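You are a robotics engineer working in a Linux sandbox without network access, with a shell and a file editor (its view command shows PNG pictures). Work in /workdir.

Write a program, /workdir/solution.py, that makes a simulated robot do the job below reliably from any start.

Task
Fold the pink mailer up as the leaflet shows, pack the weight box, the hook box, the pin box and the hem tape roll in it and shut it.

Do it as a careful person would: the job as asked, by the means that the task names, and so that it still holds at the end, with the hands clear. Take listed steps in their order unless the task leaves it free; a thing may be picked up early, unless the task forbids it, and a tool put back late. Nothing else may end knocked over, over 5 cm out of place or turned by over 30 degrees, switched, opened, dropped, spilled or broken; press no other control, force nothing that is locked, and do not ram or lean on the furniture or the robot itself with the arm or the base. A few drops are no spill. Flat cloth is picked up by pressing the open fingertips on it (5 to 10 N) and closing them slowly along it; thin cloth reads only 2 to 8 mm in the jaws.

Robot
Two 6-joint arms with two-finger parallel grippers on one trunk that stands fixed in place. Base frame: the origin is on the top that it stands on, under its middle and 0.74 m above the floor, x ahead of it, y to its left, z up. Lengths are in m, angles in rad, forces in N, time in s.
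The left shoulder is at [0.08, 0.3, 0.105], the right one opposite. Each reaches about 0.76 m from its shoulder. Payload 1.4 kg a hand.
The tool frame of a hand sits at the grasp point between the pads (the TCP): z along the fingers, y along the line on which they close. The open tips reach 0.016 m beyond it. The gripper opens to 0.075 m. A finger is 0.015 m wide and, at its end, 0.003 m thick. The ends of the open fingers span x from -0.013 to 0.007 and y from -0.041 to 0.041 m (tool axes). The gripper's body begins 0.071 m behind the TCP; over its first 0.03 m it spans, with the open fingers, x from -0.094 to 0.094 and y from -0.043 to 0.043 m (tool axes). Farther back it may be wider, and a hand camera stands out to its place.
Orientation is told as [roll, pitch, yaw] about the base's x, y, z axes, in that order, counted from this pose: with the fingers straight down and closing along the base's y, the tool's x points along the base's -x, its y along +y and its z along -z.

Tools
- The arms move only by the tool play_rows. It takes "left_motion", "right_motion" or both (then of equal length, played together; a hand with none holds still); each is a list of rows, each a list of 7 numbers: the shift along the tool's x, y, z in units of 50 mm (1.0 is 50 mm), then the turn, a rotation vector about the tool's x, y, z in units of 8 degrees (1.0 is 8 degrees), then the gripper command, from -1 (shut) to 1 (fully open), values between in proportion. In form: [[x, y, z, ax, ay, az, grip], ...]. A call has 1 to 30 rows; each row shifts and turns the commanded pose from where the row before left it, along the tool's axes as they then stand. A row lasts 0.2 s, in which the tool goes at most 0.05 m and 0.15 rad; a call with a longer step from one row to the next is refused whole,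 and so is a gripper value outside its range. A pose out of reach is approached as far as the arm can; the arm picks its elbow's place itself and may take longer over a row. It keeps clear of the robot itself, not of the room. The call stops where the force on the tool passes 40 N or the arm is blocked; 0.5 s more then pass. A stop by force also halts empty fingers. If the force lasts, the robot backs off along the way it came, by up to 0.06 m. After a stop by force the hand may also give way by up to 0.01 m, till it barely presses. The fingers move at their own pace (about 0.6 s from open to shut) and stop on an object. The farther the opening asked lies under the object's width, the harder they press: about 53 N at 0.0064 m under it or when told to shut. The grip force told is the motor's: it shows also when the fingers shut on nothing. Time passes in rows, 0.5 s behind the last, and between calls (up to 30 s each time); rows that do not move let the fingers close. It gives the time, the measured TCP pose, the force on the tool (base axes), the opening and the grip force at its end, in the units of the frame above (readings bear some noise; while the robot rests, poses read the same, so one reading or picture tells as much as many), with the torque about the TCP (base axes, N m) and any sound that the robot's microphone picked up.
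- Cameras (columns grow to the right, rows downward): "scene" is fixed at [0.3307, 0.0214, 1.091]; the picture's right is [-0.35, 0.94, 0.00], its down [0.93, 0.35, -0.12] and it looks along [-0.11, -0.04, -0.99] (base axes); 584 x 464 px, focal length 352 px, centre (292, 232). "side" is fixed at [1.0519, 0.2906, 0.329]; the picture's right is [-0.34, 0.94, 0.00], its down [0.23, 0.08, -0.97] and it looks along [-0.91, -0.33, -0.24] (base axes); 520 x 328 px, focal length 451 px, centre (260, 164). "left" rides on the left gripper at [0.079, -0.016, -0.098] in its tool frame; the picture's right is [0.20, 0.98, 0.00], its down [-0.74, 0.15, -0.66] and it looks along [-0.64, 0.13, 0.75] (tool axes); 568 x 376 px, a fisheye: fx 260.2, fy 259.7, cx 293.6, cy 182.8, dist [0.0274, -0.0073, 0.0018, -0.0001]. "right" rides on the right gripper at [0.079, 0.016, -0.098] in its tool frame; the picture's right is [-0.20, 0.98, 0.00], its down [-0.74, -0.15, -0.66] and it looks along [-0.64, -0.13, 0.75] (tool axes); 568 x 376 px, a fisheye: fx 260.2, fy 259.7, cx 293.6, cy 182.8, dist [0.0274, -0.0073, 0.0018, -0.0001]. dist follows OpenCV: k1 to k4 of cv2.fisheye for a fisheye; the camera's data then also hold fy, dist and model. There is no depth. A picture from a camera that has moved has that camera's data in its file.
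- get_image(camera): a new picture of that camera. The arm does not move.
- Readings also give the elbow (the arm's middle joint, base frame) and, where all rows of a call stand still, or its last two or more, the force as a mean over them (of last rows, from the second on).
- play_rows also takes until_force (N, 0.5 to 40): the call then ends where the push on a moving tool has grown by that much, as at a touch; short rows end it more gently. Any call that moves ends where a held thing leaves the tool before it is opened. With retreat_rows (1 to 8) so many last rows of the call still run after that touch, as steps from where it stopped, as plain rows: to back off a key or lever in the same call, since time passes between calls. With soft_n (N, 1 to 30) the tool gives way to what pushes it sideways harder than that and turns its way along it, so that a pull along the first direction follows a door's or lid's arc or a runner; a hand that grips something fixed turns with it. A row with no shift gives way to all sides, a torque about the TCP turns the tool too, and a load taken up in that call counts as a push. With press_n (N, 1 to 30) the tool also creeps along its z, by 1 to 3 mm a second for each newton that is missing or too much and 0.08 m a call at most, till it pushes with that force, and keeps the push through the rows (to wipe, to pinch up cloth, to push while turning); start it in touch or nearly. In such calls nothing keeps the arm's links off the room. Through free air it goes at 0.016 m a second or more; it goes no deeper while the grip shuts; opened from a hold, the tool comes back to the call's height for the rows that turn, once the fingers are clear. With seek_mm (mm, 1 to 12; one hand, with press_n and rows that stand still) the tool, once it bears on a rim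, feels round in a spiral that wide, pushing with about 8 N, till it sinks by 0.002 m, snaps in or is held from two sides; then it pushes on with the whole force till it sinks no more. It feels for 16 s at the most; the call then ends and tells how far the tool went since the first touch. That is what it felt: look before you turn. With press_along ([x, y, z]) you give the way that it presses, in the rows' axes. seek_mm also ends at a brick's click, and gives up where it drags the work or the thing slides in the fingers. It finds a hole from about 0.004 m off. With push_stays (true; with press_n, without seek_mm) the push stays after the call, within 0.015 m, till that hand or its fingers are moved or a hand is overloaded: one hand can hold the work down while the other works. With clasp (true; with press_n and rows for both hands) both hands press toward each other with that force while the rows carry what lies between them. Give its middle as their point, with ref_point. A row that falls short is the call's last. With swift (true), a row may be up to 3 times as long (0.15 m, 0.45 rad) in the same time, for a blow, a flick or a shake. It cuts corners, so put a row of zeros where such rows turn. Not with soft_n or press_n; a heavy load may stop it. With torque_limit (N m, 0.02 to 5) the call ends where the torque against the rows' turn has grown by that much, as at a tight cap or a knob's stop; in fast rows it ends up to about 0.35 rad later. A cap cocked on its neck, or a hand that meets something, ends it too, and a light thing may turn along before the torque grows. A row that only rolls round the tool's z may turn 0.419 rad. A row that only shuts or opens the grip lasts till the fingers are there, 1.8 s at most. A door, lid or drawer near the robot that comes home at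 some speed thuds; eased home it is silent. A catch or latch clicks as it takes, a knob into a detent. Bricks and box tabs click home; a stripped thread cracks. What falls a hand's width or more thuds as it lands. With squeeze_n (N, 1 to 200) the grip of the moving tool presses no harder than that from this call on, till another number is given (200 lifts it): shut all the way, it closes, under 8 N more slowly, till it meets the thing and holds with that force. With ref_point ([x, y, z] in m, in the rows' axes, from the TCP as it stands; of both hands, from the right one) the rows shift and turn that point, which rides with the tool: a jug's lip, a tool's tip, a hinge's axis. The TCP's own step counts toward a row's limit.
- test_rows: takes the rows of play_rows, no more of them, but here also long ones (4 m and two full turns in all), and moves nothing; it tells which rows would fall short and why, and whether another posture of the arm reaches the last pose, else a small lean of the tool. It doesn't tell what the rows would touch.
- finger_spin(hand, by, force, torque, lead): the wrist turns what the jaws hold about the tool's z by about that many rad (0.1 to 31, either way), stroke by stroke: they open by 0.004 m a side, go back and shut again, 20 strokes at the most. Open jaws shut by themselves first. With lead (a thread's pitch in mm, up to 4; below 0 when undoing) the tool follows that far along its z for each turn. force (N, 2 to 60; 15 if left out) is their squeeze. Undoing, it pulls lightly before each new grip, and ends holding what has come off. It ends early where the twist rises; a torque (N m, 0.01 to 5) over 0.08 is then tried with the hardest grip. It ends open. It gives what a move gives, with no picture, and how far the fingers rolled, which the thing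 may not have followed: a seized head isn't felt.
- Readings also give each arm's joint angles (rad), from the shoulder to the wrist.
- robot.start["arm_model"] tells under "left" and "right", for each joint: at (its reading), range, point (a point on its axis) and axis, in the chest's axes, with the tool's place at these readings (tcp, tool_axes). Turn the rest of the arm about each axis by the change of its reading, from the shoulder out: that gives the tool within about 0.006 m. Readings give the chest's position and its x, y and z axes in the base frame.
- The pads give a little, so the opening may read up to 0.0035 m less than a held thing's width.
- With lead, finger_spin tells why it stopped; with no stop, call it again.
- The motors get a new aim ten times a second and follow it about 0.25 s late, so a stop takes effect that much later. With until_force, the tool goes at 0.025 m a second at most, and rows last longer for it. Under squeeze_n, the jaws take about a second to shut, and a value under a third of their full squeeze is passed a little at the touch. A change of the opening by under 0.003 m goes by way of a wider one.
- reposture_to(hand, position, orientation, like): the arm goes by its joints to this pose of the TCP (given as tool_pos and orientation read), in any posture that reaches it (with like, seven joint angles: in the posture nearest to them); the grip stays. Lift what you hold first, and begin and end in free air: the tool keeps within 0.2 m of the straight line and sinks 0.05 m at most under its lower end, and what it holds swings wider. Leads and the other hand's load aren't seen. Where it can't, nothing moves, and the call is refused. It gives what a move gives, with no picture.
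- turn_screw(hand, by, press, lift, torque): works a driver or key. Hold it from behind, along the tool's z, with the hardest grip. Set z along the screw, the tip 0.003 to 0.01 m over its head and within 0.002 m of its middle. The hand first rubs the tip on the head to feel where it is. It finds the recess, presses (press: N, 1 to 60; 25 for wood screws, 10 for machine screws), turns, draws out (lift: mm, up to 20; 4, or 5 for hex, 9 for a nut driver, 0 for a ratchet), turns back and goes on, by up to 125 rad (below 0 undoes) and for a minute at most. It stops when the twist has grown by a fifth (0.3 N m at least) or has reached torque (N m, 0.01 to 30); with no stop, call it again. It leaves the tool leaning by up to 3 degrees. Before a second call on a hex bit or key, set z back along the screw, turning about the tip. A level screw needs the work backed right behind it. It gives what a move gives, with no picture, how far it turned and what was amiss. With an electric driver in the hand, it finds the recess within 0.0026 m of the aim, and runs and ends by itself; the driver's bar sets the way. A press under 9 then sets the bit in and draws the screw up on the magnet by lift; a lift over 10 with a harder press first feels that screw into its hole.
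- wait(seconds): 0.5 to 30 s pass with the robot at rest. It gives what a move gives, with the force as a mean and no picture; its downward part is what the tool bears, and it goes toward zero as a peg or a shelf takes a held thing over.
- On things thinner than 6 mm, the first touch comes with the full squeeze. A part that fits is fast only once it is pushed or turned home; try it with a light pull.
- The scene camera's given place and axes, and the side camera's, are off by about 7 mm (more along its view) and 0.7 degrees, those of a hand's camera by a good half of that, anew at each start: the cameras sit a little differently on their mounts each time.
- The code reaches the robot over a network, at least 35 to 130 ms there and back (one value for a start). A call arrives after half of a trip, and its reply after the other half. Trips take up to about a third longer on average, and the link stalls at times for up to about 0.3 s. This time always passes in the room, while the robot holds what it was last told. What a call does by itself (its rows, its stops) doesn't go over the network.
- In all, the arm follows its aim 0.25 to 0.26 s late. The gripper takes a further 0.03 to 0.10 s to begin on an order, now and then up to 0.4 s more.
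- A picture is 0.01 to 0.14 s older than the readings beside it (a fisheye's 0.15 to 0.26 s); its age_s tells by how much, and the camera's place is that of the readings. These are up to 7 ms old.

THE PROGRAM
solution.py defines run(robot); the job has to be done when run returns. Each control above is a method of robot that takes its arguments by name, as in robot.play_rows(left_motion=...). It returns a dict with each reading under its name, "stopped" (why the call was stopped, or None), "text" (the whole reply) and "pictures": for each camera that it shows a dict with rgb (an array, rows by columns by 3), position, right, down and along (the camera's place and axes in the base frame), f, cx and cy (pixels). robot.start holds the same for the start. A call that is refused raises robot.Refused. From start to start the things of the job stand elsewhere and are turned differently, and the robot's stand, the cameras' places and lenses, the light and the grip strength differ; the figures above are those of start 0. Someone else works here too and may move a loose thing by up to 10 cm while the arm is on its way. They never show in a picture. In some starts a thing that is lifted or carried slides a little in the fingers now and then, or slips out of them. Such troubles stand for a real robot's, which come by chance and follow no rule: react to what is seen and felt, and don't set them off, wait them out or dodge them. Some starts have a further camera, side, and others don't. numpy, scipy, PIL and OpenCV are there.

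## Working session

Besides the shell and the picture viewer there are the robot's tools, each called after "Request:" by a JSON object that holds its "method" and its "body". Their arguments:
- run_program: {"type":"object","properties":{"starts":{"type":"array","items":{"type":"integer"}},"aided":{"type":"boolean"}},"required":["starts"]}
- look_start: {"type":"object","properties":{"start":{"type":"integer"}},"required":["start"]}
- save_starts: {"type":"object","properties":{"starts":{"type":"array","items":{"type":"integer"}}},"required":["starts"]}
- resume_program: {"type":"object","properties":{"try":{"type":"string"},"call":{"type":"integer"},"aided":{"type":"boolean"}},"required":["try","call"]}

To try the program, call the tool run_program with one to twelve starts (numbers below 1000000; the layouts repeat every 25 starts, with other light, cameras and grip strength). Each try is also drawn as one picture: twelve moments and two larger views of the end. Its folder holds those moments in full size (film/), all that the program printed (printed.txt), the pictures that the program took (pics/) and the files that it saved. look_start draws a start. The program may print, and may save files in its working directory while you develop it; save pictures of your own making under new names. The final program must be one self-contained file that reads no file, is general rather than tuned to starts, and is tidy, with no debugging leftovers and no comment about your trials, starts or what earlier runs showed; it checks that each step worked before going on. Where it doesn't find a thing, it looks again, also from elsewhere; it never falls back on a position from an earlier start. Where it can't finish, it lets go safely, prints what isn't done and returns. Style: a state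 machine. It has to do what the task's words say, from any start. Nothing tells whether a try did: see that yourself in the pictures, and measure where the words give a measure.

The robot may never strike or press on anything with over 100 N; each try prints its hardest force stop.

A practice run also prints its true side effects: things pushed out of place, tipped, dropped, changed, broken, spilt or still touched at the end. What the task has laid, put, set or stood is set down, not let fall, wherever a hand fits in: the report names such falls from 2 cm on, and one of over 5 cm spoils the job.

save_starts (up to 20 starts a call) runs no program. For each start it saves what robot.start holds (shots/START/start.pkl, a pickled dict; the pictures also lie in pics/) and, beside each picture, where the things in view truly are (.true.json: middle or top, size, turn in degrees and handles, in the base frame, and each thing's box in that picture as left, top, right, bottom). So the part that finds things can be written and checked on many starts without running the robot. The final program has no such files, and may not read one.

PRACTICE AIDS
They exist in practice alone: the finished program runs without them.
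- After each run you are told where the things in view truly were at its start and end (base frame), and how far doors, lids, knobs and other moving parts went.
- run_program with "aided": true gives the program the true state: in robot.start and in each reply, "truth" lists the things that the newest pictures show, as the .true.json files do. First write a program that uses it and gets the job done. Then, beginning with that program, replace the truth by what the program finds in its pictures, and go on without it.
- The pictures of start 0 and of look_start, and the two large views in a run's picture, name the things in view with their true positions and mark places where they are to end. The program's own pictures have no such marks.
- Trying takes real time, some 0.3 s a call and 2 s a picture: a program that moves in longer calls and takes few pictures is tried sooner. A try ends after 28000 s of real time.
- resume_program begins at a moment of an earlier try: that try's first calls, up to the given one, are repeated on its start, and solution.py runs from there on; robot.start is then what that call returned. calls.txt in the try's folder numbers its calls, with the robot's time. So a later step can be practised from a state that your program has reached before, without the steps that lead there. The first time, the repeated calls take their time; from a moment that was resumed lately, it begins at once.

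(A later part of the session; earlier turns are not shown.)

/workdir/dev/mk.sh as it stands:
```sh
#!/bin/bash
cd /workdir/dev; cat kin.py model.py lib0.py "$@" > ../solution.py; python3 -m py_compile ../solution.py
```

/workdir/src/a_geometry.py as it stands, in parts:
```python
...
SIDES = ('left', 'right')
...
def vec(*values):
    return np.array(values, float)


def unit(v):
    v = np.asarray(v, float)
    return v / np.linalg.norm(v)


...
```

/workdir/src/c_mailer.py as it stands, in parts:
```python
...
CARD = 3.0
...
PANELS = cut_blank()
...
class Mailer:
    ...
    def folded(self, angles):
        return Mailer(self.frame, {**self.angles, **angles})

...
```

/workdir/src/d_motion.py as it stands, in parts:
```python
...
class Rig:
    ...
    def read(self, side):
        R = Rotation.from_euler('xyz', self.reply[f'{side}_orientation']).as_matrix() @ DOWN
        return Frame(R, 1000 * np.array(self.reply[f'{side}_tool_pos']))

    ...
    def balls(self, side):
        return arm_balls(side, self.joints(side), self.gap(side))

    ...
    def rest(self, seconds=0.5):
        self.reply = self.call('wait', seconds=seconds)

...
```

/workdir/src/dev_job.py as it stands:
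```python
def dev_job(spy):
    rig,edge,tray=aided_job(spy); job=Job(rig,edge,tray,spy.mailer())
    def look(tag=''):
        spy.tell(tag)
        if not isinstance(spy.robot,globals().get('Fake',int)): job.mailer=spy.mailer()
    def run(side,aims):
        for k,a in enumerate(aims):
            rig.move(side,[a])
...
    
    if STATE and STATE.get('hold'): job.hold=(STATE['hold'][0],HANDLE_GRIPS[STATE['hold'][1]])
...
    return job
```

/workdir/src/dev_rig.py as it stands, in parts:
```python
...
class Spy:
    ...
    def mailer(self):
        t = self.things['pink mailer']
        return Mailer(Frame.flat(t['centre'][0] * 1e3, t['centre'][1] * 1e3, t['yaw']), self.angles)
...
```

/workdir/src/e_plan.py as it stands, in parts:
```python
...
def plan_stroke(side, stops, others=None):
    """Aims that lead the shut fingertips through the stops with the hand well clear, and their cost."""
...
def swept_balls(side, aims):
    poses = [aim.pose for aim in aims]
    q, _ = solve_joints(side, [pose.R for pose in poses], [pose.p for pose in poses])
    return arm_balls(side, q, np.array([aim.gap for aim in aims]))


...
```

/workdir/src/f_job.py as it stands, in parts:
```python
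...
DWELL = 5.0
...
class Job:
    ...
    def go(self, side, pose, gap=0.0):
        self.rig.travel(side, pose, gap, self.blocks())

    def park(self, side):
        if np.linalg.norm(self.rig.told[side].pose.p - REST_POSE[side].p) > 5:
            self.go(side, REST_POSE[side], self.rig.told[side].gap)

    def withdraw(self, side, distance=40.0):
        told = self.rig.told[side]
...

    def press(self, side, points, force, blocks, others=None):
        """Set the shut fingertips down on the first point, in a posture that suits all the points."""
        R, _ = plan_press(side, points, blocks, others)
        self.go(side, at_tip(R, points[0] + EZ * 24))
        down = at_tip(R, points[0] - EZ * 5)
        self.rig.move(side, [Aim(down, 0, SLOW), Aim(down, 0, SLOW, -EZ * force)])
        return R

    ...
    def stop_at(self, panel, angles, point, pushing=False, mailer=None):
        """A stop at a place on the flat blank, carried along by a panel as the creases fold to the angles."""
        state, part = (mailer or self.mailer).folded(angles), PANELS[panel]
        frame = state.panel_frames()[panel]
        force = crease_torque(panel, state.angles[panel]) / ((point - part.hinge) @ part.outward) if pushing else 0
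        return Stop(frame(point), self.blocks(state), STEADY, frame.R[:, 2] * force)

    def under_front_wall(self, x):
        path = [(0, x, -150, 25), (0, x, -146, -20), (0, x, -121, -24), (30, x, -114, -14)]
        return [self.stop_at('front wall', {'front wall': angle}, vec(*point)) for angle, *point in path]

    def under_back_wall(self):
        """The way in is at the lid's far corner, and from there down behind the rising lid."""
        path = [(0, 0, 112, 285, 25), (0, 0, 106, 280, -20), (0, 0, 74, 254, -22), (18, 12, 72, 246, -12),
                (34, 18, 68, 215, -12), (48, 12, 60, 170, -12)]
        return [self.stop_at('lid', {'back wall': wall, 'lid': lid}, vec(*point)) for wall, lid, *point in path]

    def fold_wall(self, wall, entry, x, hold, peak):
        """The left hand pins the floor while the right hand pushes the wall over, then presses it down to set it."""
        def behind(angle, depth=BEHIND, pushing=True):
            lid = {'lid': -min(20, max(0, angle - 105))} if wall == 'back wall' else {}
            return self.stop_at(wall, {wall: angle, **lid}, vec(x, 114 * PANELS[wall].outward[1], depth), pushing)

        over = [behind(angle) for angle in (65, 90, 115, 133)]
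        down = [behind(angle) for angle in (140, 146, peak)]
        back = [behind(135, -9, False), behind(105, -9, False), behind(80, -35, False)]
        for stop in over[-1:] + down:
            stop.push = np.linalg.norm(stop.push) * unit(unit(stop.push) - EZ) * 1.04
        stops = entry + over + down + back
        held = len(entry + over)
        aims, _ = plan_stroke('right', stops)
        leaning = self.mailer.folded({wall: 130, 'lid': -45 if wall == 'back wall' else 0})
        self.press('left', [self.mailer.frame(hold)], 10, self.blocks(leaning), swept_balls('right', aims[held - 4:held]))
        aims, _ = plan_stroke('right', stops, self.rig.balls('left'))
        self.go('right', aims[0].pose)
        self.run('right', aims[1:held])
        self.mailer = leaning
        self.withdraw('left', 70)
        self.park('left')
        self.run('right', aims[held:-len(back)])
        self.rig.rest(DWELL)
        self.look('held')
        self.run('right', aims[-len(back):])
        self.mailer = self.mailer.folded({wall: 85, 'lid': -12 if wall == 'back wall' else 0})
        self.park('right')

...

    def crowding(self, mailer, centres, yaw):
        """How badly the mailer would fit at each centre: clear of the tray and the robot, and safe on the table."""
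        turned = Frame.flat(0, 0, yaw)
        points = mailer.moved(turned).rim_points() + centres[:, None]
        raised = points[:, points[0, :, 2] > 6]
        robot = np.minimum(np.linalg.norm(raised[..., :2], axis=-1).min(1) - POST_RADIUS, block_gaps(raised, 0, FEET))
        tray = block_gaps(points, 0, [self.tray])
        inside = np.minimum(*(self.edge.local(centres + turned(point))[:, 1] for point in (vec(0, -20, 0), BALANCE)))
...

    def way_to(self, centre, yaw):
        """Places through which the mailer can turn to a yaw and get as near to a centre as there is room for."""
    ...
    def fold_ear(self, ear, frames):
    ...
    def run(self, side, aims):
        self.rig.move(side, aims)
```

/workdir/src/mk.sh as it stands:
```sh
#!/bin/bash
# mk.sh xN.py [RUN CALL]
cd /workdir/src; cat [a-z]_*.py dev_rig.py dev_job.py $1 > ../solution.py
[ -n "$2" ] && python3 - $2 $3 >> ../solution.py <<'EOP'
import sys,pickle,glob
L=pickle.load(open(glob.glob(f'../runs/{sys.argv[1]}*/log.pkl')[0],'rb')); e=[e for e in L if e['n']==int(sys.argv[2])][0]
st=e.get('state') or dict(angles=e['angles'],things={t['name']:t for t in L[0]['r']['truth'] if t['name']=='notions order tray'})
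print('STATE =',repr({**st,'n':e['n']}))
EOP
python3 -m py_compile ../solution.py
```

```bash
cd /workdir/src
python3 - <<'EOF'
s=open('f_job.py').read()
a=s.index("    def fold_wall(");b=s.index("    def crowding(")
s=s[:a]+'''    def fold_wall(self, wall, entry, x, hold):
        """The left hand pins the floor while the right hand pushes the wall over, then presses it down to set it."""
        def bent(angle):
            """The lid bends back where it meets the left hand."""
            return {wall: angle, 'lid': -1.25 * max(0, angle - 103)} if wall == 'back wall' else {wall: angle}

        def behind(angle, depth, pushing=True):
            stop = self.stop_at(wall, bent(angle), vec(x, 113 * PANELS[wall].outward[1], depth), pushing)
            if pushing and wall == 'back wall':
                stop.push += unit(stop.push) * np.interp(angle, (60, 100, 130), (1, 2, 7))
            return stop

        over = [behind(*stop) for stop in ((65, -5), (90, -5), (115, -3), (133, -3), (140, -4), (146, -4), (152, -4))]
        back = [behind(*stop, False) for stop in ((135, -9), (105, -9), (80, -35))]
        stops = entry + over + back
        aims, _ = plan_stroke('right', stops)
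        blocks = self.blocks(self.mailer.folded(bent(115))) + self.mailer.folded({**bent(150), 'lid': -80}).blocks()
        self.press('left', [self.mailer.frame(hold)], 10, blocks, swept_balls('right', aims[len(entry):-len(back)]))
        aims, _ = plan_stroke('right', stops, self.rig.balls('left'))
        self.go('right', aims[0].pose)
        self.run('right', aims[1:-len(back)])
        self.rig.rest(DWELL)
        self.look('held')
        self.run('right', aims[-len(back):])
        self.mailer = self.mailer.folded({wall: 85, 'lid': -28 if wall == 'back wall' else 0})
        self.withdraw('left', 70)
        self.park('right')

    def raise_front_wall(self):
        self.fold_wall('front wall', self.under_front_wall(45), 45, vec(35, 22, CARD))

    def raise_back_wall(self):
        self.fold_wall('back wall', self.under_back_wall(), 50, vec(42, -20, CARD))

'''+s[b:]
open('f_job.py','w').write(s)
EOF
cat > x5.py <<'EOF'
def main(spy):
    job=dev_job(spy); job.look()
    job.raise_back_wall(); job.look('back')
    if job.fake: job.mailer=job.mailer.folded({f'{a} {b} ear':-22 for a in SIDES for b in ('front','back')})
    job.fold_ear('right front ear',job.way_to(vec(235,-75),222))
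    job.fold_ear('right back ear',job.way_to(vec(240,-80),270))
    job.fold_ear('left front ear',[job.mailer.frame])
    job.fold_ear('left back ear',[job.mailer.frame])
EOF
./mk.sh x5.py 036 35; python3 fake.py 036:35 | grep -v -e gap\ 0 -e carried | cut -c1-200 | head -40
```

```text
  [35 t=90]  [235, -78, 2] -138.0 tilt 0 fw=87 rfe=-10
   stroke right 12 0 0 0 1 0 0 0 0 0 0 0 0 0 0 0 0 48>72 c130 | 60>75 c138 | 60>90 c160 | 60>105 c-166 | 48>108 c-149 | 36>112 c-125
   press left 26.0 24>0 c-141
   FAKE: out of reach left [-1.14, 0.51, 1.14, 1.54, 0.11, -1.9]
   stroke right 12 0 0 0 1 0 0 0 0 0 0 0 0 0 0 0 0 48>72 c130 | 60>75 c138 | 60>90 c160 | 60>105 c-166 | 48>108 c-149 | 36>112 c-125
   FAKE: robot gap 61, table gap -32
   FAKE: robot gap 61, table gap -59
   FAKE: robot gap 61, table gap -46
   FAKE: robot gap 16, table gap 29
  [51 t=122] held [235, -78, 2] -138.0 tilt 0 fw=87 rfe=-10
  [56 t=135] back [235, -78, 2] -138.0 tilt 0 fw=87 rfe=-10
   way 0 [(235, -75, 0)]
   stroke right 19 2 7 2 0 0 0 1 0 0 12>59 c-168 | 24>29 c-169 | 36>22 c-140 | 48>18 c-136 | 48>18 c-170 | 36>22 c-170
   legs 0.0
        [('left', '33>24 c171', -50, 2)]
   stroke right 30 4 9 4 1 0 0 0 0 0 0>0 c-144 | 12>0 c-167 | 48>18 c-136 | 48>18 c-170
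   FAKE: robot gap 15, table gap 39
  [71 t=174] ear [235, -78, 2] -138.0 tilt 0 fw=87 rfe=-10
   way 0 [(230, -80, 0), (230, -80, 0), (240, -80, 0), (240, -80, 0)]
   stroke right 7 0 0 0 0 0 0 1 0 0 48>108 c60 | 48>90 c64 | 36>90 c97 | 24>90 c96
   legs 0.0
        [('left', '33>24 c171', -50, 5)]
   FAKE: out of reach right [0.81, -0.7, 1.56, 0.87, 0.28, 0.68]
   FAKE: out of reach right [0.71, -0.67, 1.47, 0.86, 0.28, 0.67]
   stroke right 7 0 0 0 0 0 0 1 0 0 48>108 c60 | 48>90 c64 | 36>90 c97 | 24>90 c96
  [83 t=200] ear [235, -78, 2] -138.0 tilt 0 fw=87 rfe=-10
   stroke left 8 2 0 0 0 0 0 0 0 0 48>-72 c39 | 48>-54 c61 | 48>-72 c60 | 48>-72 c90
   legs 0.0
        [('right', '21>-135 c-3', 50, 1)]
   stroke left 4 0 0 0 0 0 0 0 0 0 48>-90 c64 | 48>-90 c98 | 48>-90 c130
  [97 t=231] ear [235, -78, 2] -138.0 tilt 0 fw=87 rfe=-10
   stroke left 9 1 2 0 0 0 0 0 0 0 60>-90 c160 | 60>-90 c139 | 48>-90 c98 | 48>-90 c64
   legs 0.0
        [('right', '21>-135 c-3', 50, 1)]
   stroke left 9 1 2 0 0 0 0 0 0 0 60>-90 c160 | 60>-90 c139 | 48>-90 c98 | 48>-90 c64
  [106 t=244] ear [235, -78, 2] -138.0 tilt 0 fw=87 rfe=-10
robot time 244 cpu 12.5
```

```bash
cd /workdir; ls; ls src; wc -l src/*.py
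```

```text
__pycache__
dev
pics
runs
shots
solution.py
src
start0
a_geometry.py
b_arm.py
c_mailer.py
calib.pkl
calib2.pkl
d_motion.py
dev_job.py
dev_rig.py
e_plan.py
f_job.py
fake.py
lg.py
mk.sh
o.sh
out.txt
t.py
v0.py
v1.py
v2.py
v3.py
v4.py
v5.py
x1.py
x2.py
x3.py
x4.py
x5.py
   98 src/a_geometry.py
  137 src/b_arm.py
  114 src/c_mailer.py
  198 src/d_motion.py
   13 src/dev_job.py
   62 src/dev_rig.py
   94 src/e_plan.py
  245 src/f_job.py
   36 src/fake.py
    9 src/lg.py
   16 src/t.py
   70 src/v0.py
    9 src/v1.py
   29 src/v2.py
   36 src/v3.py
    4 src/v4.py
   27 src/v5.py
   22 src/x1.py
   17 src/x2.py
   20 src/x3.py
   12 src/x4.py
    8 src/x5.py
 1276 total
```

```bash
cd /workdir/src; cat f_job.py; cat x5.py; cat dev_job.py
```

```text
# ---------------------------------------------------------------- the job

BALANCE = vec(0, 50, 0)
FRICTION = 0.6
REST_POSE = {side: Frame(lean(0, 10, 180), (330, -MIRROR[side] * 300, 150)) for side in SIDES}
BEHIND = -5.0
REGRIP = 60.0
DWELL = 5.0


def handle_grip(x, tilt, camera, angle):
    """A grip on the front wall at a slope, in the mailer's frame; a positive tilt leans the hand toward the nearer end."""
    hinge = Frame(about(EX, 90 - angle), (0, -HALF_WIDTH, 0))
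    return hinge @ at_tip(lean(180 if x > 0 else 0, tilt, camera), vec(x, 0, 36))


def handle_angle(grip):
    return np.degrees(np.arctan2(abs(grip.R[1, 1]), grip.R[2, 1] * np.sign(grip.R[1, 1])))


HANDLE_GRIPS = [handle_grip(x, tilt, camera, angle) for x in (-50, 50) for tilt in (-30, -15, 0, 15, 30)
                for camera in (0, 180) for angle in (75, 90, 105)]


class Job:
    def __init__(self, rig, edge, tray, mailer):
        self.rig, self.edge, self.tray, self.mailer = rig, edge, tray, mailer
        self.hold = None

    def blocks(self, mailer=None, without=()):
        table = (self.edge, vec(-2000, 0, -100), vec(2000, 2000, 0))
        return [table, self.tray] + FEET + (mailer or self.mailer).blocks(without)

    def go(self, side, pose, gap=0.0):
        self.rig.travel(side, pose, gap, self.blocks())

    def park(self, side):
        if np.linalg.norm(self.rig.told[side].pose.p - REST_POSE[side].p) > 5:
            self.go(side, REST_POSE[side], self.rig.told[side].gap)

    def withdraw(self, side, distance=40.0):
        told = self.rig.told[side]
        self.rig.move(side, [Aim(told.pose, told.gap), Aim(backed(side, told.pose, distance), told.gap, 20)])

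    def press(self, side, points, force, blocks, others=None):
        """Set the shut fingertips down on the first point, in a posture that suits all the points."""
        R, _ = plan_press(side, points, blocks, others)
        self.go(side, at_tip(R, points[0] + EZ * 24))
        down = at_tip(R, points[0] - EZ * 5)
        self.rig.move(side, [Aim(down, 0, SLOW), Aim(down, 0, SLOW, -EZ * force)])
        return R

    def drag_to_edge(self):
        """Slide the blank till the front wall juts out over the table's edge."""
        here, base = self.edge.local(self.mailer.frame.p), self.edge.local(BASE['right'])
        goal = self.edge(vec(max(here[0], base[0] + 207), HALF_WIDTH + 16, 0))
        for attempt in range(4):
            shift = goal - self.mailer.frame.p
            if np.linalg.norm(shift) < 9:
                return
            way = unit(shift)
            point = self.mailer.frame(BALANCE) + way * 60 + EZ * CARD
            R = self.press('left', [point, point + shift], 7, self.blocks(), self.rig.balls('right'))
            push = way * 10 * FRICTION - EZ * 7
            self.rig.move('left', [Aim(at_tip(R, point - EZ * 5), 0, push=push)])
            while (goal - self.mailer.frame.p) @ way > 4 and self.mailer.frame.local(point)[1] > -58:
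                point = point + way * min(40, 1.3 * (goal - self.mailer.frame.p) @ way + 3)
                self.rig.move('left', [Aim(at_tip(R, point - EZ * 5), 0, 6, push)])
                self.look(f"tip {self.rig.pose('left')(TIP) - point} load {self.rig.load('left')}")
            self.rig.move('left', [Aim(self.rig.told['left'].pose, 0, push=-EZ * 3)])
            self.withdraw('left', 30)
            self.look()

    def stop_at(self, panel, angles, point, pushing=False, mailer=None):
        """A stop at a place on the flat blank, carried along by a panel as the creases fold to the angles."""
        state, part = (mailer or self.mailer).folded(angles), PANELS[panel]
        frame = state.panel_frames()[panel]
        force = crease_torque(panel, state.angles[panel]) / ((point - part.hinge) @ part.outward) if pushing else 0
        return Stop(frame(point), self.blocks(state), STEADY, frame.R[:, 2] * force)

    def under_front_wall(self, x):
        path = [(0, x, -150, 25), (0, x, -146, -20), (0, x, -121, -24), (30, x, -114, -14)]
        return [self.stop_at('front wall', {'front wall': angle}, vec(*point)) for angle, *point in path]

    def under_back_wall(self):
        """The way in is at the lid's far corner, and from there down behind the rising lid."""
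        path = [(0, 0, 112, 285, 25), (0, 0, 106, 280, -20), (0, 0, 74, 254, -22), (18, 12, 72, 246, -12),
                (34, 18, 68, 215, -12), (48, 12, 60, 170, -12)]
        return [self.stop_at('lid', {'back wall': wall, 'lid': lid}, vec(*point)) for wall, lid, *point in path]

    def fold_wall(self, wall, entry, x, hold):
        """The left hand pins the floor while the right hand pushes the wall over, then presses it down to set it."""
        def bent(angle):
            """The lid bends back where it meets the left hand."""
            return {wall: angle, 'lid': -1.25 * max(0, angle - 103)} if wall == 'back wall' else {wall: angle}

        def behind(angle, depth, pushing=True):
            stop = self.stop_at(wall, bent(angle), vec(x, 113 * PANELS[wall].outward[1], depth), pushing)
            if pushing and wall == 'back wall':
                stop.push += unit(stop.push) * np.interp(angle, (60, 100, 130), (1, 2, 7))
            return stop

        over = [behind(*stop) for stop in ((65, -5), (90, -5), (115, -3), (133, -3), (140, -4), (146, -4), (152, -4))]
        back = [behind(*stop, False) for stop in ((135, -9), (105, -9), (80, -35))]
        stops = entry + over + back
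        aims, _ = plan_stroke('right', stops)
        blocks = self.blocks(self.mailer.folded(bent(115))) + self.mailer.folded({**bent(150), 'lid': -80}).blocks()
        self.press('left', [self.mailer.frame(hold)], 10, blocks, swept_balls('right', aims[len(entry):-len(back)]))
        aims, _ = plan_stroke('right', stops, self.rig.balls('left'))
        self.go('right', aims[0].pose)
        self.run('right', aims[1:-len(back)])
        self.rig.rest(DWELL)
        self.look('held')
        self.run('right', aims[-len(back):])
        self.mailer = self.mailer.folded({wall: 85, 'lid': -28 if wall == 'back wall' else 0})
        self.withdraw('left', 70)
        self.park('right')

    def raise_front_wall(self):
        self.fold_wall('front wall', self.under_front_wall(45), 45, vec(35, 22, CARD))

    def raise_back_wall(self):
        self.fold_wall('back wall', self.under_back_wall(), 50, vec(42, -20, CARD))

    def crowding(self, mailer, centres, yaw):
        """How badly the mailer would fit at each centre: clear of the tray and the robot, and safe on the table."""
        turned = Frame.flat(0, 0, yaw)
        points = mailer.moved(turned).rim_points() + centres[:, None]
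        raised = points[:, points[0, :, 2] > 6]
        robot = np.minimum(np.linalg.norm(raised[..., :2], axis=-1).min(1) - POST_RADIUS, block_gaps(raised, 0, FEET))
        tray = block_gaps(points, 0, [self.tray])
        inside = np.minimum(*(self.edge.local(centres + turned(point))[:, 1] for point in (vec(0, -20, 0), BALANCE)))
        return shortfall(robot, 20, 3) + shortfall(tray, 14, 2.5) + shortfall(inside, 42, 3)

    def way_to(self, centre, yaw):
        """Places through which the mailer can turn to a yaw and get as near to a centre as there is room for."""
        start = self.mailer.frame
        sweep = (yaw - start.yaw + 90) % 360 - 90
        yaws = start.yaw + np.linspace(0, sweep, int(abs(sweep) / 15) + 2)
        grid = np.mgrid[-140:141:10, -140:141:10, 0:1].reshape(3, -1).T + vec(*centre, 0)
        grid = grid[self.edge.local(grid)[:, 1] > 40]
        away = ((grid[:, :2] - centre) ** 2).sum(1)
        costs = [self.crowding(self.mailer, grid, one) + away / (20 if one == yaws[-1] else 120) ** 2 for one in yaws[1:]]
        chain, cost = cheapest_chain([start.p[None]] + [grid] * len(costs), [np.zeros(1)] + costs, 1 / 25)
        print('   way', round(cost), [(*grid[k, :2].astype(int).tolist(), round(c[k])) for k, c in zip(chain[1:], costs)])
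        return [start] + [Frame.flat(*grid[k, :2], one) for k, one in zip(chain[1:], yaws[1:])]

    def grip_costs(self, side, grips, frames, others=None):
        """How cramped each grip on the front wall is with the mailer at each of the places."""
        costs = []
        for frame in frames:
            blocks = self.blocks(self.mailer.moved(frame), without=('front wall',))
            axes, tips = np.array([frame.R @ grip.R for grip in grips]), frame([grip(TIP) for grip in grips])
            costs.append(rate(side, axes, tips, 20, blocks, others)[1])
        return np.array(costs)

    def take_handle(self, side, grip):
        """Grip the front wall and bring it to the grip's slope."""
        angle = handle_angle(grip)
        pose = self.mailer.frame @ Frame(p=-EY * 36 * sind(angle - self.mailer.angles['front wall'])) @ grip
        self.go(side, backed(side, pose, 48), 40)
        self.rig.move(side, [Aim(pose, 40, 12)])
        self.rig.move(side, [Aim(pose, 20), Aim(pose, 10), Aim(pose, 0), Aim(pose, 0), Aim(self.mailer.frame @ grip, 0, 6)])
        print('   gap', self.rig.gap(side))
        self.hold = (side, grip)
        self.mailer = self.mailer.folded({'front wall': angle})

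    def carry(self, frames):
        side, grip = self.hold
        raised = [Aim(Frame(p=EZ * 2) @ frame @ grip, 0, 18) for frame in frames]
        self.rig.move(side, raised + [Aim(frames[-1] @ grip, 0)])
        self.mailer = self.mailer.moved(frames[-1])

    def let_go(self):
        if self.hold:
            (side, _), self.hold = self.hold, None
            pose = self.rig.told[side].pose
            self.rig.move(side, [Aim(pose, 40)] * 3 + [Aim(backed(side, pose, 50), 40, 20)])
            self.mailer = self.mailer.folded({'front wall': 87})

    def legs(self, frames, last_side=None, others=None):
        """Holds and the stretches of the way that they carry, with few changes of grip.

        The last hold may be asked to be a given hand's, and to keep clear of the other arm's postures.
        """
        holds = [(side, grip) for side in SIDES for grip in HANDLE_GRIPS]
        costs = np.hstack([self.grip_costs(side, HANDLE_GRIPS, frames) for side in SIDES])
        ahead = np.hstack([self.grip_costs(side, HANDLE_GRIPS, frames[-1:], others)[0] if last_side in (side, None)
                           else np.full(len(HANDLE_GRIPS), np.inf) for side in SIDES])
        choices = []
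        for cost in costs[::-1]:
            best = (ahead + cost).argmin()
            changed = REGRIP + ahead[best] + cost[best]
            choices.insert(0, (best, changed < ahead))
            ahead = cost + np.minimum(changed, ahead)
        print('   legs', np.round(ahead.min()))
        now, legs = holds.index(self.hold) if self.hold else None, []
        for frame, (best, change) in zip(frames, choices):
            if legs:
                legs[-1][1].append(frame)
            if now is None or change[now]:
                now = best
            if not legs or legs[-1][0] != holds[now]:
                legs.append((holds[now], [frame]))
        print('       ', [(s, describe(g.R), int(g(TIP)[0]), len(f)) for (s, g), f in legs])
        return legs

    def bring(self, frames, last_side=None, others=None):
        """Slide and turn the mailer by its front wall through the places, and keep hold of it."""
        for hold, stretch in self.legs(frames, last_side, others):
            if hold != self.hold:
                self.let_go()
                self.park(OTHER[hold[0]])
                self.take_handle(*hold)
            if len(stretch) > 1:
                self.park(OTHER[hold[0]])
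                self.carry(stretch)
                self.look('carried')

    def fold_ear(self, ear, frames):
        side = ear.split()[0]
        aims, _ = plan_stroke(side, self.ear_stops(ear, self.mailer.moved(frames[-1])))
        self.bring(frames, OTHER[side], swept_balls(side, aims))
        aims, _ = plan_stroke(side, self.ear_stops(ear, self.mailer), self.rig.balls(OTHER[side]))
        self.go(side, aims[0].pose)
        self.run(side, aims[1:])
        self.mailer = self.mailer.folded({ear: 70})
        self.look('ear')

    def ear_stops(self, ear, mailer, peak=140):
        """Stops that lead the fingertips down behind an ear and round its crease."""
        x, y = PANELS[ear].outward[0], PANELS[PANELS[ear].parent].outward[1]
        start = mailer.angles[ear]

        def behind(angle, depth, height, pushing=False):
            return self.stop_at(ear, {ear: angle}, vec(x * 138, y * (HALF_WIDTH + height), depth), pushing, mailer)

        angles = np.linspace(start, peak, int((peak - start) / 30) + 2)
        return ([behind(start, -18, 36)] + [behind(angle, BEHIND, 36, True) for angle in angles[1:]]
                + [behind(peak - 15, -7, 55), behind(peak - 30, -7, 80)])

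    def run(self, side, aims):
        self.rig.move(side, aims)
def main(spy):
    job=dev_job(spy); job.look()
    job.raise_back_wall(); job.look('back')
    if job.fake: job.mailer=job.mailer.folded({f'{a} {b} ear':-22 for a in SIDES for b in ('front','back')})
    job.fold_ear('right front ear',job.way_to(vec(235,-75),222))
    job.fold_ear('right back ear',job.way_to(vec(240,-80),270))
    job.fold_ear('left front ear',[job.mailer.frame])
    job.fold_ear('left back ear',[job.mailer.frame])
def dev_job(spy):
    rig,edge,tray=aided_job(spy); job=Job(rig,edge,tray,spy.mailer())
    def look(tag=''):
        spy.tell(tag)
        if not isinstance(spy.robot,globals().get('Fake',int)): job.mailer=spy.mailer()
    def run(side,aims):
        for k,a in enumerate(aims):
            rig.move(side,[a])
            if not job.fake: spy.tell(f'{k} err {job.mailer.frame.R.T@(rig.pose(side)(TIP)-a.pose(TIP))} load {job.mailer.frame.R.T@rig.load(side)} |{np.linalg.norm(a.push):.1f}|')
    
    if STATE and STATE.get('hold'): job.hold=(STATE['hold'][0],HANDLE_GRIPS[STATE['hold'][1]])
    spy.job=job; job.run=run; job.look=look; job.fake=isinstance(spy.robot,globals().get('Fake',int))
    return job
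```

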